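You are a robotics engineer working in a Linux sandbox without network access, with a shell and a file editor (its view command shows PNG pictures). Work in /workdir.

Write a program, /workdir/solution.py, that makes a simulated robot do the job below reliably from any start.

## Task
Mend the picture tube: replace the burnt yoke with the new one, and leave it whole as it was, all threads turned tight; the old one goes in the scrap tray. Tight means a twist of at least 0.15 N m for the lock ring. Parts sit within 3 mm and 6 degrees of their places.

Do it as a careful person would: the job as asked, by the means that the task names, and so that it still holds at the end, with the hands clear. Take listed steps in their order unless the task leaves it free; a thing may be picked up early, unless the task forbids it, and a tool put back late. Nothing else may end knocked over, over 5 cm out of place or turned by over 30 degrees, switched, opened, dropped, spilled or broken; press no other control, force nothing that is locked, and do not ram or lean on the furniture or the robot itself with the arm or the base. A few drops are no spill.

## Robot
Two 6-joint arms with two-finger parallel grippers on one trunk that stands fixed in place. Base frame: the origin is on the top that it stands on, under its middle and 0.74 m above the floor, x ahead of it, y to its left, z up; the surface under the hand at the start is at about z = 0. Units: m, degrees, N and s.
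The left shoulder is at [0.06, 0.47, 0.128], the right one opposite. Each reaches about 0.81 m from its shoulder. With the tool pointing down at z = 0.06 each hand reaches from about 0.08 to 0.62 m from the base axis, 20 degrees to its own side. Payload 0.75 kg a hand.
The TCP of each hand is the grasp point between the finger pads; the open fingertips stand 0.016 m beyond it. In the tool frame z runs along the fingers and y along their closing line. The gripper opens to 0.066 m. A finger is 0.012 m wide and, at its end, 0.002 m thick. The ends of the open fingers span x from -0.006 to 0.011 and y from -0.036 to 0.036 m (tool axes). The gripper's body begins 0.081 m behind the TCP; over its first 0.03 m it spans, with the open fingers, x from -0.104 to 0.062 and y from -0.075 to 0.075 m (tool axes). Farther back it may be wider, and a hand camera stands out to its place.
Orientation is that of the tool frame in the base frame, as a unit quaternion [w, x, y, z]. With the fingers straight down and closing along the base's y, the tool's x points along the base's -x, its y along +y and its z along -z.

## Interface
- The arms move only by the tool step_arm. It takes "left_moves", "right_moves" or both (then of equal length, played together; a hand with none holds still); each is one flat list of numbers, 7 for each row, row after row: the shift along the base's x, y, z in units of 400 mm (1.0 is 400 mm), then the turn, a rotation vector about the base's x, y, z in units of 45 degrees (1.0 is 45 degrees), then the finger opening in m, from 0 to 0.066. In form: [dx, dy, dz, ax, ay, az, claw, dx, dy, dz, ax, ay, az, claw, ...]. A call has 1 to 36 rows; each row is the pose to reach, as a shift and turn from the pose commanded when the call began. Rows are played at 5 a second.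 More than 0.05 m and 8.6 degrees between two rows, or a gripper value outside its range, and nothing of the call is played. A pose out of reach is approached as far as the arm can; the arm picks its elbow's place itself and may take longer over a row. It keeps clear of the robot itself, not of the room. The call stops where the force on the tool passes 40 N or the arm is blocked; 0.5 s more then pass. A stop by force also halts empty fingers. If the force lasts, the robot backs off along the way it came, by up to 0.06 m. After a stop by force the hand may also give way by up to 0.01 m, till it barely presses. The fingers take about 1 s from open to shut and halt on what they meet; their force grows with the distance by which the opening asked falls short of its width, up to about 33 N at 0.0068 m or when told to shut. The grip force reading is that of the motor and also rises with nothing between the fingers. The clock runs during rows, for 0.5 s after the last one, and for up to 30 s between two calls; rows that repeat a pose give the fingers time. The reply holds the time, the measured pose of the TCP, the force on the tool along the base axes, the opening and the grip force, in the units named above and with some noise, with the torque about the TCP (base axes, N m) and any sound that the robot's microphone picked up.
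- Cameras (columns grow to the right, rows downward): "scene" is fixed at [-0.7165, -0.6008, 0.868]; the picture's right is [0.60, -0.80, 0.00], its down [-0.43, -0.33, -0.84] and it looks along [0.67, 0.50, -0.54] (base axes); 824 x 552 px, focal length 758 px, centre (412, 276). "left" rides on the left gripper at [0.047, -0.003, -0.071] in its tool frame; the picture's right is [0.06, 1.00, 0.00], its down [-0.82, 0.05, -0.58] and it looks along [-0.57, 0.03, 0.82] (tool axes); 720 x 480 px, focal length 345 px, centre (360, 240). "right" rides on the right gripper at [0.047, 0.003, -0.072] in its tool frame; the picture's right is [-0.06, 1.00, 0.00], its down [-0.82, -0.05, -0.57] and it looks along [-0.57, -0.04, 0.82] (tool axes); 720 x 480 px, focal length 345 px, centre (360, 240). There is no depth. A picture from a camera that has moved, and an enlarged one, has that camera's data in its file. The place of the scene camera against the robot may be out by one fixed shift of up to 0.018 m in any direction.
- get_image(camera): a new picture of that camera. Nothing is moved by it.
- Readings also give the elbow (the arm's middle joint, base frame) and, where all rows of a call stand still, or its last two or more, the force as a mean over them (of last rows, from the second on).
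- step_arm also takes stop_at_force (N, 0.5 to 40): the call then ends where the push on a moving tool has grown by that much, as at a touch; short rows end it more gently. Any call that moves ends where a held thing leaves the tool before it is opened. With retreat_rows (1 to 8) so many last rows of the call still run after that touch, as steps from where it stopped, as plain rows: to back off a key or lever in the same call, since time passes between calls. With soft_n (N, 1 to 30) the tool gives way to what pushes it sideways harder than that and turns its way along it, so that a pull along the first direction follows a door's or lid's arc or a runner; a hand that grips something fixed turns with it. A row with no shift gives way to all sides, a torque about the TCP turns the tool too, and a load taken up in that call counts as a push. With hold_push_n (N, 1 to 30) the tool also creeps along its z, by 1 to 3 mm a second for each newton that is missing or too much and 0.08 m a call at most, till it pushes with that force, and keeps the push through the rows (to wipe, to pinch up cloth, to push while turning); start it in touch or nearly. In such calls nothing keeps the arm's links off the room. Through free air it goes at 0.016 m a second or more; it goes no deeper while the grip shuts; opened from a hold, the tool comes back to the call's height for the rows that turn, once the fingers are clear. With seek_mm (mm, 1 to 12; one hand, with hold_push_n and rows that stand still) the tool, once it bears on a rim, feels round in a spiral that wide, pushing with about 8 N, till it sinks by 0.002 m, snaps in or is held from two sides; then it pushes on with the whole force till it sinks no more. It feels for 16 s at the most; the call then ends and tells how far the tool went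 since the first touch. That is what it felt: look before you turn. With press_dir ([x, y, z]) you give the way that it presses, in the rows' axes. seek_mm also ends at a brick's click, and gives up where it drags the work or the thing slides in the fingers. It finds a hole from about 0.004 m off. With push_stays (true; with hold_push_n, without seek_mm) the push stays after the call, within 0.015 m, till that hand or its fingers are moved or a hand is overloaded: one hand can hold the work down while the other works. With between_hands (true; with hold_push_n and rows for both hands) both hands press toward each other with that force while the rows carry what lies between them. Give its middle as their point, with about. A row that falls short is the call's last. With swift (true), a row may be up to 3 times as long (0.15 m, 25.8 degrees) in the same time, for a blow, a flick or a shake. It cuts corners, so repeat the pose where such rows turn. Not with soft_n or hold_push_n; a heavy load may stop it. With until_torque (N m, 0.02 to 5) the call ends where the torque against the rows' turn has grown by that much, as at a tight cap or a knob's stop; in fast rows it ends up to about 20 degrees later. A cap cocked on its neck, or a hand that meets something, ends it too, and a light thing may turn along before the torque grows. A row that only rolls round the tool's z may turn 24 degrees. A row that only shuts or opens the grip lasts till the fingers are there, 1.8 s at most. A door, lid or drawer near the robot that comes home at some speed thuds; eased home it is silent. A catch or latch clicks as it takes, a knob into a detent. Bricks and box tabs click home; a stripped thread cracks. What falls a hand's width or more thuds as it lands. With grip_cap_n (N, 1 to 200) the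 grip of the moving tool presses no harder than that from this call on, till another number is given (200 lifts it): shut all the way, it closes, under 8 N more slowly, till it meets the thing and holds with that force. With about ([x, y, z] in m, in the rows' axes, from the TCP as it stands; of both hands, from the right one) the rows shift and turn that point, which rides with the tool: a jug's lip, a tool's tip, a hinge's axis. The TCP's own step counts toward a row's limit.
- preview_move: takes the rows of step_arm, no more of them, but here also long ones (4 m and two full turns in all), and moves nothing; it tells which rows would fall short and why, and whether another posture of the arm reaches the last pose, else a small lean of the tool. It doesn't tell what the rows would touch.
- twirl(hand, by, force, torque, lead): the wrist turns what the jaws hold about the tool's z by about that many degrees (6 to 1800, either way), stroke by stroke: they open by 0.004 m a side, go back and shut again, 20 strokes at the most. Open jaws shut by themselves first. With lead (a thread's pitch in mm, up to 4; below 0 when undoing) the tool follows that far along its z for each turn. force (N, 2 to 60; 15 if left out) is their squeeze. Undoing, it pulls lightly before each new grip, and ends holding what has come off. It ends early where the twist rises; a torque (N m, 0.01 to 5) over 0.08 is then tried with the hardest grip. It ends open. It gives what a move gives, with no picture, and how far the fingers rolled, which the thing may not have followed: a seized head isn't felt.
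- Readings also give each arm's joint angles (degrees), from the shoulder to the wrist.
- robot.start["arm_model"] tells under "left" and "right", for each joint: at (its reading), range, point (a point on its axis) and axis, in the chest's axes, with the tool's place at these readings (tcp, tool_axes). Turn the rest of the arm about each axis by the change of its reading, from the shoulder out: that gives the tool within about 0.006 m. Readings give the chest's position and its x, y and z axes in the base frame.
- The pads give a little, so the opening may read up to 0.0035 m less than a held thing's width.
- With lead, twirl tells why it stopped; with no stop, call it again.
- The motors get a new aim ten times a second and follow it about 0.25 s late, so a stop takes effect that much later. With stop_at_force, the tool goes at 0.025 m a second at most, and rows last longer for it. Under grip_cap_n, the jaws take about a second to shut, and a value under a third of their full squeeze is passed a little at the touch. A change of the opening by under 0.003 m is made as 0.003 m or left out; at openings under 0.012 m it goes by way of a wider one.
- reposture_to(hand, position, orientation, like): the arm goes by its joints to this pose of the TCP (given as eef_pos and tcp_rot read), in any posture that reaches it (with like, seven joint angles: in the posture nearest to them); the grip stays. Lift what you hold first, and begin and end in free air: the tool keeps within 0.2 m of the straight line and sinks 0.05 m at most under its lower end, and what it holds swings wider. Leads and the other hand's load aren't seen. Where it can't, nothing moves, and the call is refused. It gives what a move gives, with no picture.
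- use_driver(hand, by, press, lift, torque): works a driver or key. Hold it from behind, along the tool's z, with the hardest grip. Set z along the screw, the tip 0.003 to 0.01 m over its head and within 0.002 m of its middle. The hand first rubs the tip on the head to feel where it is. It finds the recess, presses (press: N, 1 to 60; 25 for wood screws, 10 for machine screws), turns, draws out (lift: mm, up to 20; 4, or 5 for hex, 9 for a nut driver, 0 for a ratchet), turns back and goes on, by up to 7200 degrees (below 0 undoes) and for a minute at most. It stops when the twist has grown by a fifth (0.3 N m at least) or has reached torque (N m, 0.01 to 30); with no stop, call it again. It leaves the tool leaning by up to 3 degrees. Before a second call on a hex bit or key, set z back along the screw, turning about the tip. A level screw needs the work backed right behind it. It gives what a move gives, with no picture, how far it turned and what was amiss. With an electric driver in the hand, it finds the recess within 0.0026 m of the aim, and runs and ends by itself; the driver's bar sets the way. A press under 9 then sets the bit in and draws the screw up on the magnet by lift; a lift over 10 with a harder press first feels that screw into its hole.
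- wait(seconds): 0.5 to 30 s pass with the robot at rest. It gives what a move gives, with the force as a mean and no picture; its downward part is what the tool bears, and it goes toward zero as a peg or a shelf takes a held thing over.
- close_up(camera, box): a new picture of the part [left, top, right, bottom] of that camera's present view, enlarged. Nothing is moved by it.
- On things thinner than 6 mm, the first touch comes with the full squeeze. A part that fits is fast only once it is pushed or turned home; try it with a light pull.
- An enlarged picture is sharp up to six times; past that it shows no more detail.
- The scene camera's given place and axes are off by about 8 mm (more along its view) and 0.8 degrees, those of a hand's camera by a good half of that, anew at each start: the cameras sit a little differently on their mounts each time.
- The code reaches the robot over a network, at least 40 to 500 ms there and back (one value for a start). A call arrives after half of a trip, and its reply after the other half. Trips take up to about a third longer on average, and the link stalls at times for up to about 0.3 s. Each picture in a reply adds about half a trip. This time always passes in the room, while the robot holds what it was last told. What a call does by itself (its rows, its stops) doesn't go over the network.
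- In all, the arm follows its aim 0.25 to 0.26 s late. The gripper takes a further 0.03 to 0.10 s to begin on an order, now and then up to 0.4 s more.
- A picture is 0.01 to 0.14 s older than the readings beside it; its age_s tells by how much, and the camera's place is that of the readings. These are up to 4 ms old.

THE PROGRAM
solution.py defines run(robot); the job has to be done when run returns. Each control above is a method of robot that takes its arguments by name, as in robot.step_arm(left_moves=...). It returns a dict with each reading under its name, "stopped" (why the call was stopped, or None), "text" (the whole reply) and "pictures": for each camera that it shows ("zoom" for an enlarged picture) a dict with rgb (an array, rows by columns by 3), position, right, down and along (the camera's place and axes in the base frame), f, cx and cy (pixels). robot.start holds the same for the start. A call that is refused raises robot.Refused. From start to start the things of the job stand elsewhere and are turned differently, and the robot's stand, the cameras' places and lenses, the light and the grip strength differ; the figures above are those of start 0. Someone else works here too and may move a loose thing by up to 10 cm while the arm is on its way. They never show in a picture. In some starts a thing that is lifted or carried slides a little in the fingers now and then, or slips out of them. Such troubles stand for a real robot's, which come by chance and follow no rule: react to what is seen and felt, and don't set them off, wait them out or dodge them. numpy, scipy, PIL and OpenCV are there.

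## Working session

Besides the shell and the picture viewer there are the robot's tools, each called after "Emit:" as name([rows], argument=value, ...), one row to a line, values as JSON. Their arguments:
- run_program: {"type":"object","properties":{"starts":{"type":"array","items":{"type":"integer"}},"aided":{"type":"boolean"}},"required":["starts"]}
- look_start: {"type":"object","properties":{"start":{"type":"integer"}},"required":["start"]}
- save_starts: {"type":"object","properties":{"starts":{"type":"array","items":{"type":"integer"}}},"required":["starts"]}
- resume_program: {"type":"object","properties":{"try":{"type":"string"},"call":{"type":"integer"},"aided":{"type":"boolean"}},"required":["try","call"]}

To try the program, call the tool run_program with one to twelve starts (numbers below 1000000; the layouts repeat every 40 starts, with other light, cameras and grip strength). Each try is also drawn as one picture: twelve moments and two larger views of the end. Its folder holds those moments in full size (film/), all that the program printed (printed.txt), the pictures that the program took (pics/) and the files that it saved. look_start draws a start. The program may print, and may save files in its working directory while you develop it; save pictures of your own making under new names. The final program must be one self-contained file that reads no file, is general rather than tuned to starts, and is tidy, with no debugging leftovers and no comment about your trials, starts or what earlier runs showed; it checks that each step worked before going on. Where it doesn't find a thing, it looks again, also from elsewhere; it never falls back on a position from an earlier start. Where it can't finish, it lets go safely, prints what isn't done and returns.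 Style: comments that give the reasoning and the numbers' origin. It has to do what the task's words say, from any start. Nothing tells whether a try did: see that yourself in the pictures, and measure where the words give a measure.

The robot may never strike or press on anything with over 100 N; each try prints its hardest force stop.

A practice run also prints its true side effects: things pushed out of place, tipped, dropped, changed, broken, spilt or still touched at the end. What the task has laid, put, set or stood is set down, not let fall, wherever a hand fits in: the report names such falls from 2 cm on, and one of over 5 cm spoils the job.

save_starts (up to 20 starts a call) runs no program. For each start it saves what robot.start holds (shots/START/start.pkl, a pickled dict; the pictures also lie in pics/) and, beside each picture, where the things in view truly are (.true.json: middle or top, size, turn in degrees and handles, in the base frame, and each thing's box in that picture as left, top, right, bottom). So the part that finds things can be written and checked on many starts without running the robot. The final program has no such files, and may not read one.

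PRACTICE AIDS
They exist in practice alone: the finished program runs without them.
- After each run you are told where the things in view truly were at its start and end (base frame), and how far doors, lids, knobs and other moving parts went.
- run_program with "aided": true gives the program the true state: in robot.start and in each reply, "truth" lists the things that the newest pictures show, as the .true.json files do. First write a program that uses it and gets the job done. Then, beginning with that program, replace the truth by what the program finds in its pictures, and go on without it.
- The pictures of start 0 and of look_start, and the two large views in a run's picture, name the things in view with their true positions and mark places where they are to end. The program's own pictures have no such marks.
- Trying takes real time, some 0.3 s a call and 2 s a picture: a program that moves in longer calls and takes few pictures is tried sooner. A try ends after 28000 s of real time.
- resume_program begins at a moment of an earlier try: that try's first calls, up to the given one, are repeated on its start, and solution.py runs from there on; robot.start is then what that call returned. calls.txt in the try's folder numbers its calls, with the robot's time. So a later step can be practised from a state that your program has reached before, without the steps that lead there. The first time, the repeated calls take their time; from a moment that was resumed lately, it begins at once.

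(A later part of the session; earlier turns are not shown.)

```bash
cd /workdir && cat src/p3_vis.py
```

```text
# ---------------------------------------------------------------- seeing

# How much a colour is of a tone, from the logarithms of red, green and blue, so that the light's
# strength drops out. Each is scaled to grow by about 1 across a clear edge of that tone.
TONES = {
    'red': lambda r, g, b: (r - np.maximum(g, b)) / 0.4,
    'green': lambda r, g, b: (g - np.maximum(r, b)) / 0.2,
    'blue': lambda r, g, b: (b - np.maximum(r, g)) / 0.3,
    'yellow': lambda r, g, b: (np.minimum(r, g) - b + g / 2) / 0.5,
    'copper': lambda r, g, b: (r - g) / 0.3,
    'wood': lambda r, g, b: (r - b) / 0.15,
    'grey': lambda r, g, b: (b - r) / 0.08,
    'white': lambda r, g, b: np.minimum(np.minimum(r, g), b) / 0.25,
    'bright': lambda r, g, b: (r + g + b) / 3 / 0.1,
    'light': lambda r, g, b: (r + g + b) / 3 / 0.3,
    'dark': lambda r, g, b: -(r + g + b) / 3 / 0.4,
    'black': lambda r, g, b: -(r + g + b) / 3 / 0.6,
}


def contrast(inner, outer, tones):
    """From 0 to 1, how much more the inner colours than the outer ones are of (any one of) these tones."""
    inner, outer = (np.moveaxis(np.log(rgb + 10), -1, 0) for rgb in (inner, outer))
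    return np.clip(np.max([TONES[tone](*inner) - TONES[tone](*outer) for tone in tones.split()], axis=0), 0, 1)


class View:
    """A picture, the pose of its camera, and the solids (fingers, a held part) that hide some of it."""

    def __init__(self, picture, pose=None, cover=()):
        self.rgb = cv2.GaussianBlur(picture['rgb'].astype(np.float32), (0, 0), 0.8)
        self.pose, self.cover = pose, list(cover)
        self.f = picture['f']
        self.centre = np.array([picture['cx'], picture['cy']]) - 0.5
        self.size = np.array(self.rgb.shape[1::-1])

    def behind(self, solids):
        """The same view with more in the way."""
        view = copy.copy(self)
        view.cover = self.cover + list(solids)
        return view

    def project(self, points, pose=None):
        pose = self.pose if pose is None else pose
        q = (np.asarray(points) - pose[:3, 3]) @ pose[:3, :3]
        return self.f * q[..., :2] / np.maximum(q[..., 2:], 0.005) + self.centre

    def on_level(self, pixel, z):
        ray = self.pose[:3, :3] @ np.r_[(pixel - self.centre) / self.f, 1]
        return self.pose[:3, 3] + ray * (z - self.pose[2, 3]) / min(ray[2], -0.01)

    def inside(self, pixels):
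        return np.all((pixels > 4) & (pixels < self.size - 5), axis=-1)

    def pick(self, image, pixels):
        ij = np.clip(np.round(pixels), 0, self.size - 1).astype(int)
        return image[ij[..., 1], ij[..., 0]]

    def silhouette(self, solids, margin=0, mask=None):
        mask = np.zeros(self.size[::-1], np.uint8) if mask is None else mask
        for points in solids:
            hull = cv2.convexHull(np.round(np.clip(self.project(points), -5000, 5000)).astype(np.int32))
            cv2.fillConvexPoly(mask, hull, 1)
            if margin:
                cv2.polylines(mask, [hull], True, 1, 2 * margin + 1)
        return mask


def outline(view, model, T):
    """Points on the visible outlines of a model's solids: (solid's number, model points, normals in the picture)."""
    hidden = view.silhouette(view.cover, 2)
    solids = placed(model, T)
    for k in reversed(range(len(model))):
        points, tone = model[k]
        if tone:
            pixels = view.project(solids[k][0])
            a = cv2.convexHull(pixels.astype(np.float32), returnPoints=False)[:, 0]
            b = np.roll(a, -1)
            side = pixels[b] - pixels[a]
            length = norm(side, axis=1) + 1e-9
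            ends = np.cumsum(length)
            along = np.arange(1, ends[-1], np.clip(ends[-1] / 60, 2, 6))
            e = np.searchsorted(ends, along)
            share = 1 - (ends[e] - along) / length[e]
            P = points[a[e]] + (points[b[e]] - points[a[e]]) * share[:, None]
            N = np.column_stack([side[e, 1], -side[e, 0]]) / length[e, None]
            at = view.project(apply(T, P))
            # There is no edge where a solid lies in front of another of its own tone.
            alike = view.silhouette([p for p, t in solids[:k] if t == tone])
            seen = view.inside(at) & (view.pick(hidden, at) == 0) & (view.pick(alike, at + 1.5 * N) == 0)
            if seen.any():
                yield k, P[seen], N[seen]
        view.silhouette([solids[k][0]], 2, hidden)


def find_edges(view, pixels, normals, tone, reach):
    """Along each normal, the nearest clear edge that has the tone on its inner side: (offsets, clearness)."""
    s = np.arange(-np.ceil(reach) - 3, np.ceil(reach) + 4)
    grid = (pixels[:, None] + normals[:, None] * s[:, None]).astype(np.float32)
    rgb = cv2.remap(view.rgb, grid[..., 0], grid[..., 1], cv2.INTER_LINEAR, borderMode=cv2.BORDER_REPLICATE)
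    slope = norm(rgb[:, 2:] - rgb[:, :-2], axis=2) / 2
    mid = slope[:, 1:-1]
    clear = (mid >= slope[:, :-2]) * (mid >= slope[:, 2:]) * mid / (mid + 3)
    clear *= contrast(rgb[:, :-4], rgb[:, 4:], tone)
    best = np.argmax(clear * np.exp(-0.5 * (s[2:-2] / (1.2 * reach)) ** 2), axis=1)
    rows = np.arange(len(best))
    before, top, after = (slope[rows, best + k] for k in range(3))
    between = np.clip(0.5 * (before - after) / np.minimum(before - 2 * top + after, -1e-6), -0.5, 0.5)
    return s[2:-2][best] + between, clear[rows, best]


class Match:
    """A model fitted to a view's edges, starting at pose T, which is trusted to sd_mm and sd_deg.

    The search narrows through the given reaches (pixels). The result is the pose, and the outline
    points that found their edge.
    """

    def __init__(self, view, model, T, sd_mm, sd_deg, reaches=(10, 6, 4, 2.5), pivot=None):
        self.view, self.pose, self.share, self.hits = view, T, 0.0, np.zeros(len(model), int)
        self.tried = np.zeros(len(model), int)
        prior = 1 / np.r_[np.broadcast_to(sd_mm, 3) * MM, np.broadcast_to(sd_deg, 3)] ** 2
        pivot = T[:3, 3] if pivot is None else pivot
        x = np.zeros(6)

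        def moved(x):
            return frame(x[:3]) @ about(pivot, turn(x[3:])) @ T

        for reach in reaches:
            found = []
            for k, P, N in outline(view, model, moved(x)):
                at = view.project(apply(moved(x), P))
                offset, clear = find_edges(view, at, N, model[k][1], reach)
                found.append((np.full(len(P), k), P, N, at + N * offset[:, None], clear))
            if not found:
                return
            solid, self.points, self.normals, self.edges, clear = map(np.concatenate, zip(*found))
            for scale in (reach / 2, reach / 3, reach / 4):
                r = self.misses(moved(x))
                J = np.column_stack([(self.misses(moved(x + d)) - r) / 1e-5 for d in np.eye(6) * 1e-5])
                w = clear * (clear > 0.2) / (1 + (r / scale) ** 2) ** 2 / max(2.0, scale) ** 2
                x -= np.linalg.solve(J.T @ (J * w[:, None]) + np.diag(prior), J.T @ (w * r) + prior * x)
        self.pose = moved(x)
        # An edge counts within 1.5 pixels, or within the 0.5 mm to which the models are true.
        distance = norm(apply(self.pose, self.points) - view.pose[:3, 3], axis=1)
        good = (np.abs(self.misses(self.pose)) < np.maximum(1.5, 0.5 * MM * view.f / distance)) & (clear > 0.3)
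        self.points, self.normals, self.edges = self.points[good], self.normals[good], self.edges[good]
        self.share = good.mean()
        self.tried = np.bincount(solid, minlength=len(model))
        self.hits = np.bincount(solid[good], minlength=len(model))

    def misses(self, T, camera=None):
        return np.sum((self.view.project(apply(T, self.points), camera) - self.edges) * self.normals, axis=1)


def level(T):
    return upright(T[:3, 3], yaw_of(T))


def narrowing(view, T, mm):
    """Reaches for a Match that may begin this far off."""
    first = max(4, mm * MM * view.f / norm(T[:3, 3] - view.pose[:3, 3]))
    return np.geomspace(first, 2.5, int(np.log(first / 2.5) / 0.45) + 2)


def best_of(matches):
    return max(matches, key=lambda match: match.hits.sum() * match.share, default=None)


def convincing(match, part):
    marks = list(part.marks)
    return (match.share > 0.6 and match.hits.sum() > 20
            and (not marks or match.hits[marks].sum() >= max(5, 0.55 * match.tried[marks].sum())))


def slid(view, model, T, mm):
    """T slid level, by up to so much, to where the model's outlines have the most contrast: (from 0 to 1, pose)."""
    steps = np.linspace(-mm, mm, 2 * int(mm / 2) + 1) * MM
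    shifts = np.array([[x, y, 0] for x in steps for y in steps])
    across = max(2, 1.5 * MM * view.f / norm(T[:3, 3] - view.pose[:3, 3]))
    scores = [np.zeros((len(shifts), 1))]
    for k, P, N in outline(view, model, T):
        at, step = view.project(apply(T, P[::2]) + shifts[:, None]), across * N[::2]
        scores.append(contrast(view.pick(view.rgb, at - step), view.pick(view.rgb, at + step), model[k][1]))
    scores = np.hstack(scores).mean(axis=1)
    return scores.max(), frame(shifts[scores.argmax()]) @ T


def match_standing(view, part, T, mm=14):
    """Fit a part that stands upright within so many mm of pose T; if it is not turned as T says, try every turn."""
    def fit(T):
        return Match(view, part.model, T, (4, 4, 2), (0.7, 0.7, 10), narrowing(view, T, 4))

    match = fit(slid(view, part.model, T, mm)[1])
    if not (convincing(match, part) and match.share > 0.8):
        # Steps of 15 degrees move a tab or terminal by no more than the search reaches.
        turns = [slid(view, part.model, T @ upright(yaw=yaw), mm) for yaw in np.arange(0, part.symmetry, min(15, part.symmetry / 3))]
        match = max((fit(T) for _, T in sorted(turns, key=lambda turned: -turned[0])[:6]),
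                    key=lambda match: (convincing(match, part), match.hits.sum() * match.share))
    return match if convincing(match, part) else None


def likely_places(view, part, z, around, radius):
    """Where a part may stand with its foot at height z, by its colours alone: the best few places."""
    steps = np.arange(-radius, radius, max(3, part.radius / 8) * MM)
    grid = np.stack(np.meshgrid(around[0] + steps, around[1] + steps, z), axis=-1)[:, :, 0]
    hidden = view.silhouette(view.cover, 2)
    score = 0
    for tone, inner, outer in part.cues:
        a, b = (view.project(grid[:, :, None] + disc(*circle, 12)) for circle in (inner, outer))
        seen = view.inside(a) & view.inside(b) & (view.pick(hidden, a) == 0) & (view.pick(hidden, b) == 0)
        hits = contrast(view.pick(view.rgb, a), view.pick(view.rgb, b), tone) * seen
        score = score + hits.sum(axis=-1) / np.maximum(seen.sum(axis=-1), 9) / len(part.cues)
    score = cv2.GaussianBlur(score, (0, 0), 1)
    places = []
    while len(places) < 4 and score.max() > 0.4:
        places.append(grid[np.unravel_index(score.argmax(), score.shape)])
        score[norm(grid - places[-1], axis=-1) < part.radius * MM] = 0
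    return places


def search(view, part, around, radius, z=0.0):
    """Matches of a part that stands upright within a radius of a place, the best first."""
    matches = [match_standing(view, part, frame(p)) for p in likely_places(view, part, z, around, radius)]
    return sorted(filter(None, matches), key=lambda match: -match.share)


def search_tube(view):
    """Match the whole tube with a camera that may still be 6 degrees out: first its stand, then its turn."""
    places = likely_places(view, TUBE, 0, view.pose[:3, 3], 0.6)[:2]
    stand = best_of(Match(view, STAND, upright(p, yaw), 25, (3, 3, 15), narrowing(view, frame(p), 45))
                    for p in places for yaw in range(0, 180, 30))
    match = stand and best_of(Match(view, TUBE.model, stand.pose @ upright(yaw=yaw), 8, 3, narrowing(view, stand.pose, mm))
                              for yaw in range(0, 360, 90) for mm in (8, 20))
    return match if match and match.share > 0.7 and convincing(match, TUBE) else None


def bare_table(view, samples):
    """Mask of the pixels that show bare table: smooth stretches of its colour that hold one of the sample points."""
    logs = np.log(cv2.GaussianBlur(view.rgb, (0, 0), 1.2) + 10)
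    slope = norm(np.concatenate(np.gradient(logs, axis=(0, 1)), axis=2), axis=2)
    # Shadows fade by under 2 % a pixel; outlines, print and the table's edge are steeper.
    smooth = (slope < 0.035) & (view.silhouette(view.cover, 2) == 0) & (view.rgb.min(axis=2) > 50)
    pixels = view.project(samples)
    pixels = pixels[view.inside(pixels) & view.pick(smooth, pixels)]
    if len(pixels) < 5:
        return np.zeros_like(smooth)

    def stretches(mask):
        _, labels = cv2.connectedComponents(cv2.erode(mask.astype(np.uint8), np.ones((3, 3))), connectivity=4)
        counts = np.bincount(view.pick(labels, pixels), minlength=labels.max() + 1)
        return (counts >= 3)[labels] & (labels > 0)

    # The table is warmer in colour than the floor and the leaflet, but not where the picture is burnt out.
    warmth = logs[..., :2].mean(axis=2) - logs[..., 2]
    glare = np.clip((view.rgb.max(axis=2) - 235) / 15, 0, 1)
    plain = stretches(smooth) & (glare == 0)
    if plain.sum() > 500:
        off = warmth - np.percentile(warmth[plain], 65)
        smooth &= (off < 0.08) & (off > -0.075 - 0.2 * glare)
    return cv2.dilate(stretches(smooth).astype(np.uint8), np.ones((5, 5))) > 0
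```

```bash
cd /workdir && cat src/p4_arm.py
```

```text
# ---------------------------------------------------------------- the arms

DOWN = frame(R=np.diag([-1.0, 1.0, -1.0]))  # the tool with its fingers straight down, the camera looking along x
TIPS = 16                                   # mm by which the fingertips stand beyond the TCP
WIDE_OPEN = 0.066
TRAVEL_Z = 0.34                             # a yoke hanging from the fingers then clears the 0.27 m high leaflet
JOINTS = [0, 1, 3, 4, 5, 6]                 # the third of the seven listed joints does not move

# A finger, in mm from its inner face in the tool frame: the tip that stands out in the hand's picture,
# the part that adjoins it, and a generous hull of the whole.
FINGER_TIP = [[8.15, 0, 15.8], [8.15, 1.5, 15.8], [-1.8, 0, 15.8], [14.2, 15.1, -14.55], [-12.6, 2.9, -14.55]]
FINGER_ROOT = [[14.2, 15.1, -14.55], [-12.6, 2.9, -14.55], [12.2, 13, -11.5], [-11.6, 2.9, -11.5],
               [-12.6, 2.9, -25], [14.2, 15.1, -25]]
FINGER = [[8.2, 0, 16], [8.2, 2, 16], [-1.8, 0, 16], [17, 22, -30], [-22, 4, -45], [20, 3, -30],
          [20, 40, -50], [-20, 30, -50]]


def both_fingers(shape, opening):
    return [(np.array(shape) * MM + [0, opening / 2, 0]) * [1, side, 1] for side in (-1, 1)]


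def hand(p, heading):
    """The tool pointing down at p. The heading is the way that its camera looks."""
    return upright(p, heading) @ DOWN


def heading_of(T):
    return yaw_of(T @ DOWN)


class Arm:
    """One arm. Poses given to it and told by it are true ones: the readings corrected by `calibrate`."""

    def __init__(self, robot, side):
        self.robot, self.side = robot, side
        model = robot.start['arm_model'][side]
        chest = frame(robot.start['chest position'], np.transpose(robot.start['chest axes']))
        self.points = apply(chest, np.array(model['point'])[JOINTS])
        axes = np.array(model['axis'])[JOINTS] @ chest[:3, :3].T
        self.axes = axes / norm(axes, axis=1, keepdims=True)
        self.zero = np.array(model['at'])[JOINTS]
        self.tool = chest @ frame(model['tcp'], Rotation.from_matrix(np.transpose(model['tool_axes'])).as_matrix())
        self.offsets, self.shift, self.wobble = np.zeros(6), np.zeros(3), np.eye(4)
        # Friction and weight keep a joint this many degrees behind its aim, when it has moved up or down.
        # These are measured at half reach; `follow` learns them anew all the time.
        self.lag_up = np.array([0.1, -0.1, 0.0, 0.3, 0.45, 0.2])
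        self.lag_down = np.array([-0.2, -1.8, -0.8, -0.1, -0.25, -0.3])
        self.read(robot.start)
        self.aim, self.claw = self.tcp, WIDE_OPEN
        picture = robot.start['pictures'][side]
        axes = np.column_stack([picture['right'], picture['down'], picture['along']])
        self.mount = inv(self.tcp) @ frame(picture['position'], Rotation.from_matrix(axes).as_matrix())
        self.tube = None              # the tube's pose as this arm has it
        self.load = self.held = None  # the part in the fingers, and its pose in the tool frame

    def read(self, reply):
        w, x, y, z = reply[self.side + '_tcp_rot']
        self.tcp = frame(reply[self.side + '_eef_pos'], Rotation.from_quat([x, y, z, w]).as_matrix())
        # The pose is read more finely than the joint angles are.
        self.joints = self.inverse(self.tcp, np.array(reply[self.side + '_joint angles'])[JOINTS], steps=2)
        self.force = np.array(reply[self.side + '_force'])
        self.torque = np.array(reply[self.side + '_torque'])
        self.opening = reply[self.side + '_gripper_width']
        self.stopped, self.text = reply['stopped'], reply['text']

    # -------- kinematics

    def forward(self, joints):
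        """The tool's pose as the readings have it, and its change per degree of each joint."""
        T, axes, points = np.eye(4), [], []
        for point, axis, R in zip(self.points, self.axes, turn(self.axes * (joints - self.zero)[:, None])):
            axes.append(T[:3, :3] @ axis)
            points.append(apply(T, point))
            T = T @ about(point, R)
        T = T @ self.tool
        return T, np.hstack([np.radians(np.cross(axes, T[:3, 3] - points)), axes]).T

    def inverse(self, T, joints, steps=25):
        for _ in range(steps):
            now, J = self.forward(joints)
            step = np.linalg.lstsq(J, gap(T, now), rcond=1e-5)[0]
            joints = joints + step / max(1, np.abs(step[:5]).max() / 15)
            if np.abs(step).max() < 1e-3:
                break
        return joints

    def pose_at(self, joints):
        return frame(self.shift) @ self.forward(joints + self.offsets)[0]

    def joints_at(self, T, near):
        return self.inverse(frame(-self.shift) @ T, near + self.offsets) - self.offsets

    @property
    def pose(self):
        return self.pose_at(self.joints)

    @property
    def shoulder(self):
        return self.points[1] + self.shift

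    def polar(self, p):
        """Distance and direction of a place from the shoulder."""
        dx, dy = p[:2] - self.shoulder[:2]
        return np.hypot(dx, dy), np.degrees(np.arctan2(dy, dx))

    def around(self, radius, direction, z):
        return np.r_[(self.shoulder + radius * toward(direction))[:2], z]

    def ceiling(self, radius):
        """How high the tool can point down at this distance.

        The elbow stays bent by 18 degrees, and the forearm rises by 29 degrees at most, which keeps
        the wrist 7 degrees from its end.
        """
        shoulder, elbow, wrist = self.points[[1, 2, 4]]
        upper, fore = norm(elbow - shoulder), norm(wrist - elbow)
        out, up, _ = fore * toward(29)
        by_elbow = np.sqrt(max((np.cos(np.radians(9)) * (upper + fore)) ** 2 - radius ** 2, 0))
        by_wrist = up + np.sqrt(max(upper ** 2 - (radius - out) ** 2, 0))
        return self.shoulder[2] + min(by_elbow, by_wrist) - norm(self.tool[:3, 3] - wrist)

    def roll_for(self, T):
        """The wrist's roll, clockwise as seen from above, for a tool that points down."""
        return wrap(self.polar(T[:3, 3])[1] - heading_of(T))

    @property
    def roll(self):
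        # The left arm counts its turns about the vertical the other way.
        return (self.joints[5] + self.offsets[5]) * np.sign(self.axes[0, 2])

    def reaches(self, T):
        """The wrist rolls 175 degrees each way, of which its offset may take 8."""
        radius = self.polar(T[:3, 3])[0]
        return radius > 0.1 and T[2, 3] <= self.ceiling(radius) + 1e-6 and abs(self.roll_for(T)) < 166

    def aloft(self, T):
        """The pose above T in which to travel."""
        return at_height(T, min(TRAVEL_Z, self.ceiling(self.polar(T[:3, 3])[0])))

    # -------- moving

    def call(self, control, **arguments):
        try:
            self.read(getattr(self.robot, control)(**arguments))
        except self.robot.Refused as refusal:
            raise Mishap(f'a move was refused ({refusal})')

    def take_aim(self):
        """Rows count from the commanded pose, which no reading tells: command a known one."""
        self.aim = self.tcp
        x, y, z, w = Rotation.from_matrix(self.aim[:3, :3]).as_quat().tolist()
        self.call('reposture_to', hand=self.side, position=self.aim[:3, 3].tolist(), orientation=[w, x, y, z],
                  like=np.insert(self.joints, 2, 0).tolist())

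    def play(self, aims, **options):
        """Send commanded poses as rows, in as many calls as it takes, until done or stopped."""
        for first in range(0, len(aims), 36):
            rows = [np.r_[gap(T, self.aim) / [0.4, 0.4, 0.4, 45, 45, 45], self.claw] for T in aims[first:first + 36]]
            self.call('step_arm', **{self.side + '_moves': np.ravel(rows).tolist()}, **options)
            self.aim = self.tcp if self.stopped else aims[first + len(rows) - 1]
            if self.load and self.is_empty():
                raise Mishap(f'the {self.load.name} slipped out of the fingers')
            if self.stopped:
                return

    def follow(self, postures, learn=True):
        """Lead the joints through these postures, each aimed ahead by what friction holds it back."""
        lag = self.inverse(self.aim, self.joints) - self.joints
        aims, way, mark = [], np.zeros(6), self.joints
        for joints in postures:
            moving = np.abs(joints - mark) > 0.07  # less than this is the readings' noise
            way = np.where(moving, np.sign(joints - mark), way)
            mark = np.where(moving, joints, mark)
            lag = np.select([way > 0, way < 0], [self.lag_up, self.lag_down], lag)
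            aims.append(self.forward(joints + lag)[0])
        self.play(aims + aims[-1:])
        if self.stopped:
            raise Mishap(f'the {self.side} arm was stopped ({self.stopped})')
        miss = postures[-1] - self.joints
        log('      follow', len(postures), way.astype(int), 'miss', miss, 'lag', lag, 'F', self.force) if VERBOSE else 0  #DEV
        if np.abs(miss).max() > 7:
            # Far more than friction explains: the arm has held back, to keep clear of the trunk.
            self.take_aim()
            raise Mishap(f'the {self.side} arm did not get through')
        if learn:
            self.lag_up = np.clip(self.lag_up + 0.55 * miss * (way > 0), -1.5, 2)
            self.lag_down = np.clip(self.lag_down + 0.55 * miss * (way < 0), -3.5, 0.8)

    def relax(self):
        """Stop pressing: aim so that each joint is in the middle of its friction. It then stays put when the fingers open."""
        self.play([self.forward(self.joints + (self.lag_up + self.lag_down) / 2)[0]] * 2)

    def line(self, T, step_mm=10, learn=True):
        """Move in a straight line, by step_mm a row. Learn nothing of friction while touching things."""
        way = gap(T, self.pose)
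        postures = [self.joints]
        for between in straight(self.pose, T, max(2, int(max(norm(way[:3]) / (step_mm * MM), norm(way[3:]) / 5)) + 1)):
            postures.append(self.joints_at(between, postures[-1]))
        self.follow(postures[1:], learn)

    def route(self, T, floor, bend):
        """Tool poses that lead round the shoulder from above here to above T, as low as `floor` allows.

        A bend above 1 leaves the change of reach till late, one below 1 makes it early.
        """
        (r0, a0), (r1, a1) = self.polar(self.pose[:3, 3]), self.polar(T[:3, 3])
        shares = np.linspace(0, 1, 30)
        radii, directions = r0 + (r1 - r0) * shares ** bend, a0 + (a1 - a0) * shares
        # The wrist never rolls the way across its end.
        rolls = self.roll + (self.roll_for(T) - self.roll) * shares
        poses = [hand(self.around(r, a, 0), a - roll) for r, a, roll in zip(radii, directions, rolls)]
        needs = np.array([max(floor(P), min(self.pose[2, 3], T[2, 3])) for P in poses])
        excess = np.maximum(needs - TRAVEL_Z, 0).sum()
        needs[[0, -1]] = np.maximum(needs[[0, -1]], [self.pose[2, 3], T[2, 3]])
        # Climb and sink by no more than 3 to 1. A degree of roll counts as a millimetre.
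        along = np.cumsum([0] + [norm(gap(B, A) * [1, 1, 1, MM, MM, MM]) for A, B in zip(poses, poses[1:])])
        heights = np.max(np.minimum(needs, TRAVEL_Z) - 3 * np.abs(along - along[:, None]), axis=1)
        heights = np.minimum(heights, [self.ceiling(radius) for radius in radii])
        return [at_height(P, z) for P, z in zip(poses, heights)], excess + heights.mean() + 0.03 * (bend != 1)

    def travel(self, T, floor=lambda T: TRAVEL_Z):
        """Go to T: straight up, across, and straight down. `floor` tells how high the tool must be in each pose."""
        if not self.reaches(T):
            raise Mishap(f'the {self.side} arm does not reach the place')
        across = min((self.route(T, floor, bend) for bend in (1, 0.4, 2.5)), key=lambda route: route[1])[0]
        path = [self.joints]
        for P in straight(self.pose, across[0], 8) + across[1:] + straight(across[-1], T, 8):
            path.append(self.joints_at(P, path[-1]))
        path = np.array(path)
        poses = [self.forward(joints)[0] for joints in path]
        steps = np.array([gap(B, A) for A, B in zip(poses, poses[1:])])
        # 22 mm and 5.5 degrees a row leave room for the lag within step_arm's limits of 50 mm and 8.6 degrees.
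        turns = np.maximum(norm(steps[:, 3:], axis=1), np.abs(np.diff(path[:, 5])) / 2)
        rows = np.r_[0, np.cumsum(np.maximum(norm(steps[:, :3], axis=1) / 0.022, turns / 5.5) + 1e-6)]
        at = np.linspace(0, rows[-1], int(rows[-1]) + 3)[1:]
        self.follow(np.column_stack([np.interp(at, rows, joint) for joint in path.T]))

    def settle(self, T, within_mm=1.0):
        """Correct the last millimetres, in free air."""
        for _ in range(6):
            miss = gap(T, self.pose)
            if norm(miss[:3] * [1, 1, 0.6]) < within_mm * MM and norm(miss[3:]) < within_mm:
                break
            self.line(T, 4)
        log('    settle', _, mmdeg(gap(T, self.pose)))  #DEV

    def feel(self, T, step_mm):
        """Go up or down to T in short steps, until something holds the tool back. Tells how many mm are left.

        The soft arm presses with only some 4 N for each millimetre that it stays behind. Friction alone
        reads as up to 5 N on the way down and 9 N on the way up. It may also stall a step or two, till
        its lag is learnt.
        """
        way = np.sign(T[2, 3] - self.pose[2, 3])
        lags, stalls = (self.lag_up, self.lag_down), 0
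        while True:
            left = way * (T[2, 3] - self.pose[2, 3]) / MM
            step = min(step_mm, left)
            self.line(raised(T, way * (step - left)), 3)
            now = way * (T[2, 3] - self.pose[2, 3]) / MM
            log('     feel %.1f->%.1f' % (left, now), mmdeg(gap(T, self.pose))[[0, 1, 3, 4, 5]], 'F', self.force) if VERBOSE else 0  #DEV
            stalls = stalls + 1 if left - now < 0.35 * step else 0
            if now < 1 or stalls > 2 or (left - now < 0.7 * step and -way * self.force[2] > (14 if way > 0 else 8)):
                log('    feel ends %.1f' % now, mmdeg(gap(T, self.pose))[[0, 1, 3, 4, 5]], 'F', self.force)  #DEV
                self.lag_up, self.lag_down = lags  # what a touch has taught is not friction
                return now

    def spin(self, deg, row_deg=20, **options):
        """Roll the wrist, anticlockwise as seen from above. A call's rows cannot tell more than half a turn."""
        while abs(deg) > 0.1:
            now = np.clip(deg, -150, 150)
            angles = np.linspace(0, -now, int(np.ceil(abs(now) / row_deg)) + 1)[1:]
            self.play([self.aim @ upright(yaw=angle) for angle in angles], **options)
            if self.stopped:
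                return
            deg -= now

    def grip(self, opening):
        self.claw, self.load = float(opening), None
        self.play([self.aim] * 3)

    def is_empty(self):
        """No part is thinner than 8 mm, and the pads give by 3.5 mm at most."""
        return self.opening < 4 * MM

    def pause(self):
        self.call('wait', seconds=1)

    def heard_a_click(self):
        return any(sound in self.text for sound in ('snap', 'click'))

    # -------- seeing

    def look(self):
        view = View(self.robot.get_image(camera=self.side)['pictures'][self.side])
        view.joints, view.opening = self.joints, self.opening
        return self.place(view)

    def place(self, view):
        """Give a view its pose by what is now known of the arm."""
        tool = self.pose_at(view.joints)
        view.pose = tool @ self.wobble @ self.mount
        view.cover = [apply(tool, finger) for finger in both_fingers(FINGER, view.opening)]
        return view

    def find_fingers(self, views):
        """Correct the camera's place on the hand, which may be 15 mm out, by the fingers' outlines."""
        # Each pixel's brightest value in these views shows the dark fingers on a light ground. Lifting the
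        # darkest values wipes out the edges within the fingers.
        view = copy.copy(views[0])
        view.rgb, view.cover = np.max([view.rgb for view in views], axis=0), []
        view.rgb = np.maximum(view.rgb, 0.3 * np.percentile(view.rgb, 75))
        model = [(p, 'dark') for p in both_fingers(FINGER_TIP, view.opening)]
        model += [(p, None) for p in both_fingers(FINGER_ROOT, view.opening)]
        steps = np.array([-12, -4, 4, 12]) * MM
        best = best_of(Match(view, model, self.pose_at(view.joints) @ frame([x, y, z]), 8, 0.4, (35, 25, 15, 8, 4, 2.5))
                       for x in steps for y in steps for z in steps)
        log('fingers %.2f' % best.share, best.hits, mmdeg(gap(inv(best.pose) @ best.view.pose, self.mount)))  #DEV
        if best.share < 0.8:
            raise Trouble(f'the {self.side} camera does not show the fingers')
        self.mount = inv(best.pose) @ best.view.pose

    def calibrate(self, matches):
        """Find the joints' offsets and the tube's pose from matches of the tube, which stands upright at z = 0."""
        # What is to be expected: joint offsets (degrees), a shift (m), a turn of the camera about the
        # fingertips (degrees), and the error of the tube's place (m) and turn (degrees).
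        spread = np.r_[1.5, 0.6, 0.6, 3, 3, 3, [6 * MM] * 3, [0.3] * 3, 0.05, 0.05, 10]
        guess = matches[0].pose

        def misses(x):
            self.offsets, self.shift, wobble, (dx, dy, yaw) = np.split(x * spread, [6, 9, 12])
            self.wobble = about(np.array([0, 0, TIPS * MM]), turn(wobble))
            self.tube = upright([guess[0, 3] + dx, guess[1, 3] + dy, 0], yaw_of(guess) + yaw)
            return np.concatenate([match.misses(self.tube, self.pose_at(match.view.joints) @ self.wobble @ self.mount) / 2
                                   for match in matches] + [x])

        left = misses(least_squares(misses, np.zeros(len(spread)), loss='soft_l1').x)
        log('calibrate', len(matches), self.offsets, self.shift * 1e3, self.tube[:3, 3] * 1e3, '%.1f' % yaw_of(self.tube), 'px %.2f' % (2 * np.median(np.abs(left))))  #DEV
        return 2 * np.median(np.abs(left))
```

```bash
cd /workdir && sed -n 1,330p src/p5_job.py
```

```text
# ---------------------------------------------------------------- the table

CELL = 5 * MM

# Points on the open hand, in the tool frame: fingertips, fingers, camera, and the body with its bracket.
HAND = np.array([[0, y, z] for side in (-1, 1) for y, z in ((37 * side, 16), (52 * side, -15), (75 * side, -50))]
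                + [[80, y, -55] for y in (-25, 25)]
                + [[x, y, -81] for x in (-120, -75, -30, 15, 62) for y in (-75, 0, 75)]) * MM


class Table:
    """A map of where the table has been seen bare."""

    def __init__(self):
        self.origin = np.array([-0.2, -0.9])
        ij = np.moveaxis(np.indices((200, 360)), 0, -1)
        self.cells = np.dstack([self.origin + ij * CELL, np.zeros(ij.shape[:2])])
        self.bare, self.covered = np.zeros(ij.shape[:2]), np.zeros(ij.shape[:2])

    def add(self, view, tube, weight=1):
        """Count a view's votes. What is known to be bare, or else the strip round the stand, shows it the table's colour."""
        strip = apply(tube, np.vstack([screen_outline(100 + mm, 85 + mm, 8, 0) for mm in (12, 24)]))
        mask = bare_table(view, np.vstack([strip, self.cells[::3, ::3][self.room()[::3, ::3] > 0.02]]))
        if mask.any():
            pixels = view.project(self.cells)
            seen = view.inside(pixels) & (view.pick(view.silhouette(view.cover, 4), pixels) == 0)
            seen &= norm(self.cells - view.pose[:3, 3], axis=-1) < 0.7
            self.bare += weight * (seen & view.pick(mask, pixels))
            self.covered += weight * (seen & ~view.pick(mask, pixels))

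    def room(self):
        """For each cell, the distance to the nearest that is not known to be bare. Specks do not count."""
        bare = cv2.medianBlur((self.bare > self.covered).astype(np.uint8), 3)
        return cv2.distanceTransform(bare, cv2.DIST_L2, 5) * CELL

    def at(self, values, points):
        ij = np.clip(np.round((points[..., :2] - self.origin) / CELL).astype(int), 0, np.array(values.shape) - 1)
        return values[ij[..., 0], ij[..., 1]]


# ---------------------------------------------------------------- the job

ABOVE_NECK = NECK_TOP + 8  # mm: a part's foot at this height is clear of the pins
THREAD_START = 157         # mm: the lock ring's foot rests here before it is screwed down
STROKE = 300               # degrees: most of the wrist's roll, and whole flats of the lock ring
TIGHT = 0.3                # N m as read: twice what is asked, as up to 0.05 of it is the wrist's own friction
MOST_MISHAPS = 12


def grip_on(part, heading):
    """The tool's pose in a part's frame. The pads' middle is 3 mm off the wrist's axis, about which the lock ring turns."""
    ahead = 0 if part is LOCK_RING else 3
    return upright(yaw=heading) @ hand(np.array([ahead, 0, part.grip[0] + TIPS]) * MM, 0)


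def solids(model, T):
    return [points for points, _ in placed(model, T)]


class Job:
    def __init__(self, robot):
        self.arms = [Arm(robot, side) for side in ('right', 'left')]
        self.table = Table()
        self.worker = self.arm = self.arms[0]  # the arm that works on the tube, and the one that is out now
        self.stack = list(OLD_STACK)           # what is on the tube, from the bottom up
        self.unsure = set()                    # those of them that have not been seen to sit right
        self.poses = {}                        # where the things on the table were last seen
        self.part = None                       # the part being handled
        self.lost = self.scrapped = False

    # -------- looking round

    def rest(self, arm):
        arm.travel(hand(arm.around(0.24, 0, TRAVEL_Z), 0))

    def use(self, arm):
        """Only one arm is out at a time, so that they never meet."""
        if arm is not self.arm:
            self.rest(self.arm)
            self.arm = arm
        return arm

    def look_round(self, arm, direction):
        """Six views from above, which together show the table all round this side of the arm."""
        for roll in np.arange(-150, 151, 60) * (1 if arm.roll < 0 else -1):
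            arm.travel(hand(arm.around(0.27, direction, TRAVEL_Z), direction - roll))
            yield arm.look()

    def inward(self, arm):
        """The direction from an arm's shoulder to the work in front of the robot."""
        return -50 * np.sign(arm.shoulder[1])

    def get_bearings(self, arm):
        """Find the tube, calibrate the arm on it and map the table."""
        views, matches = [], []
        self.use(arm)
        for direction in self.inward(arm) * np.array([1, 1.5, 0]):
            views += self.look_round(arm, direction)
            arm.find_fingers(views[-6:])
            matches = [match for match in (search_tube(arm.place(view)) for view in views) if match]
            log('tube in', [round(m.share, 2) for m in matches])  #DEV
            if matches:
                break
        else:
            raise Trouble('the picture tube is not to be seen')
        arm.calibrate(matches)
        # Near views from several sides tell the joints' offsets apart. They stay above the tube's own ground,
        # or as near to it as the arm gets.
        radius, direction = arm.polar(arm.tube[:3, 3])
        for roll, z in ((-80, 0.26), (0, 0.25), (80, 0.26), (0, 0.33)):
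            place = arm.tube[:3, 3] - 0.04 * toward(direction - roll)
            while arm.ceiling(arm.polar(place)[0]) < z:
                place -= 0.01 * toward(direction)
            dx, dy, _ = arm.tube[:3, 3] - place
            arm.travel(hand(place + [0, 0, z], np.degrees(np.arctan2(dy, dx))))
            views.append(arm.look())
            match = Match(views[-1], TUBE.model, arm.tube, 5, 1.5, narrowing(views[-1], raised(arm.tube, 100), 8))
            match = match if match.share > 0.7 else search_tube(views[-1])
            log('near', match and round(match.share, 2))  #DEV
            if match:
                matches.append(match)
                miss = arm.calibrate(matches)
        if len(matches) < 3 or miss > 1.5:
            raise Trouble(f'the {arm.side} camera gives no clear view of the tube')
        self.rest(arm)
        return [arm.place(view) for view in views]

    def survey(self):
        for arm in self.arms:
            arm.take_aim()
            self.rest(arm)
        views = [view for arm in self.arms for view in self.get_bearings(arm)]
        for _ in range(2):  # the second round spreads from what the first has found
            for view in views:
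                self.table.add(view, self.arms[0].tube)
        for part in (NEW_YOKE, TRAY):
            match = next((match for view in views for match in self.search_table(view, part) if match.share > 0.75), None)
            if match:
                self.poses[part] = level(match.pose)
            else:
                self.find(part, self.arms)
            note('survey', part, self.poses[part])  #DEV
        self.worker = min(self.arms, key=lambda arm: (not self.reaches_neck(arm), arm.polar(self.poses[NEW_YOKE][:3, 3])[0]))

    def search_table(self, view, part, around=None, radius=0.45):
        """Matches of a part on the table. The leaflet's drawings of it have no bare table round them."""
        matches = search(view, part, view.pose[:3, 3] if around is None else around, radius)
        room = self.table.room()
        return [match for match in matches
                if np.mean(self.table.at(room, apply(match.pose, disc(part.radius + 30, 0))) > 0) > 0.15]

    def find(self, part, arms):
        """Look for a thing all over the table."""
        for share in (1, 0, 1.6):
            for arm in arms:
                for view in self.look_round(self.use(arm), share * self.inward(arm)):
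                    match = best_of(self.search_table(view, part))
                    if match:
                        self.poses[part] = level(match.pose)
                        return
        raise Trouble(f'the {part.name} is not to be found')

    def see_tube(self, arm, view, unsure=None):
        """Correct where this arm has the tube, by a view from where it is about to work."""
        neck = np.array([0, 0, 0.17])
        for mm in (3, 10):
            match = Match(view, tube_model(self.stack, unsure), arm.tube, mm, (0.3, 0.3, 1), narrowing(view, raised(arm.tube, 150), mm),
                          pivot=apply(arm.tube, neck))
            log('    tube %.2f' % match.share, match.hits, mmdeg(gap(match.pose @ frame(neck), arm.tube @ frame(neck))))  #DEV
            if match.share > 0.6:
                arm.tube = upright(apply(match.pose, neck) - neck, yaw_of(match.pose))
                return
        raise Mishap('the tube does not look as it should')

    def see_top(self, arm, view, part):
        """The pose of a part on the neck, on top of what is under it, or None if it is not there."""
        self.see_tube(arm, view, part)
        heights = (part.seat, THREAD_START) if part is LOCK_RING else (part.seat,)
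        if part is not BOARD:
            view = view.behind(solids(neck_above(part.seat + part.height + 2), arm.tube))
        match = best_of(filter(None, (match_standing(view, part, raised(arm.tube, z), 2) for z in heights)))
        log('    top', part.name, match and ('%.2f' % match.share, match.hits, mmdeg(gap(match.pose, raised(arm.tube, part.seat)))))  #DEV
        return match and upright([*arm.tube[:2, 3], match.pose[2, 3]], yaw_of(match.pose))

    def see_loose(self, view, part):
        """The pose of a thing on the table: where it was last, or up to 10 cm away if someone has moved it."""
        match = match_standing(view, part, self.poses[part])
        match = match or best_of(self.search_table(view, part, self.poses[part][:3, 3], 0.13))
        log('    loose', part.name, match and ('%.2f' % match.share, match.hits, mmdeg(gap(match.pose, self.poses[part]))))  #DEV
        if match:
            # Of the turns that look alike, keep the one nearest to the last.
            last = yaw_of(self.poses[part])
            self.poses[part] = upright(match.pose[:3, 3], last + wrap(yaw_of(match.pose) - last, part.symmetry))
        return match and self.poses[part]

    def see_load(self, arm):
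        """Look how the part sits in the fingers. Returns the view, with the part as something in the way."""
        view, part = arm.look(), arm.load
        pivot = apply(arm.pose, [0, 0, TIPS * MM])
        T = arm.pose @ arm.held
        match, slid = (Match(view, part.model, T, mm, deg, narrowing(view, T, mm), pivot) for mm, deg in ((2, 1), (6, 8)))
        if slid.hits.sum() > 1.15 * match.hits.sum():
            match = slid
        log('    load', part.name, '%.2f' % match.share, match.hits, match.tried, mmdeg(gap(match.pose, T)), 'SLID' * (match is slid))  #DEV
        if match.share > 0.5:
            arm.held = inv(arm.pose) @ match.pose
        return view.behind(solids(part.model, arm.pose @ arm.held))

    # -------- room for the hand

    def crowding(self, arm, T, part):
        """How badly the open hand at T, there for this part, is hemmed in: 0 if it has room all round."""
        points = apply(T, HAND)
        # Upright cylinders (place, radius, top) round the trunk, the arm's own base, the tube and the loose things.
        tube = arm.tube[:2, 3]
        known = [((0, 0), 0.05, 0.1), ((-0.03, 0), 0.045, 1), (arm.shoulder[:2], 0.1, 0.03), (arm.shoulder[:2], 0.06, 0.22),
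                 (tube, 0.09, 0.045), (tube, 0.06, 0.075), (tube, 0.035, 0.2)]
        known += [(pose[:2, 3], p.radius * MM, p.height * MM) for p, pose in self.poses.items() if p not in (part, TRAY)]
        depth = np.max([np.minimum(radius + 0.02 - norm(points[:, :2] - place, axis=1), top + 0.01 - points[:, 2])
                        for place, radius, top in known])
        # Anything else that is not bare table may be as tall as the leaflet.
        explained = norm(points[:, :2] - tube, axis=1) < 0.12
        for p, pose in self.poses.items():
            explained |= norm(points[:, :2] - pose[:2, 3], axis=1) < (p.radius + 25) * MM
        unknown = ~explained & (self.table.at(self.table.bare - self.table.covered, points) <= 0)
        return max(depth, 0) / 0.02 + unknown.mean()

    def best_grip(self, arm, part, pose):
        """The grip with the most room and the least roll, and one that can bring the part to its seat."""
        def cost(grip):
            T = pose @ grip
            if not arm.reaches(raised(T, 50)):
                return np.inf
            seated = arm.tube @ grip
            stuck = part.symmetry == 360 and part is not BURNT_YOKE and abs(arm.roll_for(seated)) > 150
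            return (0 if part in self.stack else self.crowding(arm, T, part)) + 10 * stuck + abs(arm.roll_for(T)) / 1800

        grip = min((grip_on(part, heading) for heading in part.grip[2] or range(0, 360, 15)), key=cost)
        log('    grip', part.name, 'cost %.2f' % cost(grip), 'heading %.0f' % heading_of(pose @ grip))  #DEV
        if cost(grip) > 12:
            raise Trouble(f'the {part.name} is out of reach')
        return grip

    def best_turn(self, arm, place):
        """The held part's pose at a place, turned so that the hand has the most room, and how hemmed in it is then."""
        def cost(pose):
            T = pose @ inv(arm.held)
            return self.crowding(arm, T, arm.load) + abs(arm.roll_for(T)) / 1800 if arm.reaches(raised(T, 60)) else np.inf

        pose = min((upright(place, yaw) for yaw in range(0, 360, 15)), key=cost)
        return pose, cost(pose)

    def free_spot(self, arm, users):
        """A pose for the held part on bare table, which all the given arms reach."""
        cells, room = self.table.cells, self.table.room()
        fits = room > (arm.load.radius + 12) * MM
        for part, pose in self.poses.items():
            # The open fingers need 50 mm from their middle.
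            fits &= norm(cells - pose[:3, 3], axis=-1) > (part.radius + 55) * MM
        for user in users:
            radius = norm(cells[..., :2] - user.shoulder[:2], axis=-1)
            fits &= (radius > 0.19) & (radius < (0.55 if len(users) > 1 else 0.41))
        # Room counts up to what the hand's body needs; beyond that, nearness to the tube.
        score = np.where(fits, np.minimum(room, 0.09) - 0.1 * norm(cells - arm.tube[:3, 3], axis=-1), -np.inf)
        options = []
        while len(options) < 8 and score.max() > -np.inf and not any(cost < 0.15 for _, cost in options):
            place = cells[np.unravel_index(score.argmax(), score.shape)]
            options.append(self.best_turn(arm, place))
            score[norm(cells - place, axis=-1) < 0.03] = -np.inf
        if not options:
            raise Trouble(f'there is no free place for the {arm.load.name}')
        log('    spot', [(tuple((p[:2, 3] * 1e3).round()), round(c, 2)) for p, c in options])  #DEV
        return min(options, key=lambda option: option[1])[0]

    def reaches_neck(self, arm):
        """Can this arm lift a yoke clear of the neck?"""
        return arm.ceiling(arm.polar(arm.tube[:3, 3])[0] + 0.02) > (ABOVE_NECK + 4 + COLLAR_GRIP[0] + TIPS) * MM

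    def reaches_place(self, arm, pose):
        return 0.1 < arm.polar(pose[:3, 3])[0] < 0.555

    # -------- taking

    def height_of_load(self, arm):
        """Of the held part's foot above the tube's, in mm."""
        return ((arm.pose @ arm.held)[2, 3] - arm.tube[2, 3]) / MM

    def inspect(self, arm, part, heading):
        """Look down on the tube from just above it. Returns the pose of this part on the neck, or None."""
        for turned in (0, 60):
            roll = wrap(arm.polar(arm.tube[:3, 3])[1] - heading)
            T = hand(apply(arm.tube, [0, 0, (ABOVE_NECK + 12 + TIPS) * MM]), heading + turned * np.sign(roll))
            if arm.reaches(T):
                arm.travel(T, over=norm(arm.pose[:2, 3] - T[:2, 3]) > 0.02)
                pose = self.see_top(arm, arm.look(), part)
                if pose is not None:
                    return pose
        return None

    def close_on(self, arm, part, pose):
        arm.grip(0)
        # The pads give, so the opening reads up to 3.5 mm less than the width.
        if not -5 < arm.opening / MM - part.grip[1] < 3:
            raise Mishap(f'the fingers missed the {part.name}')
        arm.load, arm.held = part, inv(arm.pose) @ pose
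        arm.held[1, 3] = 0  # the fingers centre it between them
        note('gripped', part, pose, arm)  #DEV

    def take_from_tube(self, arm, part):
        pose = raised(arm.tube, part.seat)
        pose = self.inspect(arm, part, heading_of(pose @ self.best_grip(arm, part, pose)))
        if pose is None:
            raise Mishap(f'the {part.name} is not to be seen on the neck')
        self.unsure.add(part)
        if part is LOCK_RING:
            self.unscrew(arm, pose)
        else:
            T = pose @ self.best_grip(arm, part, pose)
            arm.travel(at_height(T, arm.pose[2, 3]), over=False)
            arm.line(T)
            arm.settle(T)
            self.close_on(arm, part, pose)
        if part is BOARD and not self.follows(arm, range(4, 20, 3), 2.5):
            raise Mishap('the neck board does not come off')
        if arm.feel(raised(arm.pose, ABOVE_NECK + 4 - self.height_of_load(arm)), 12) > 4:
            raise Mishap(f'the {part.name} sticks on the neck')
        self.stack.remove(part)
```

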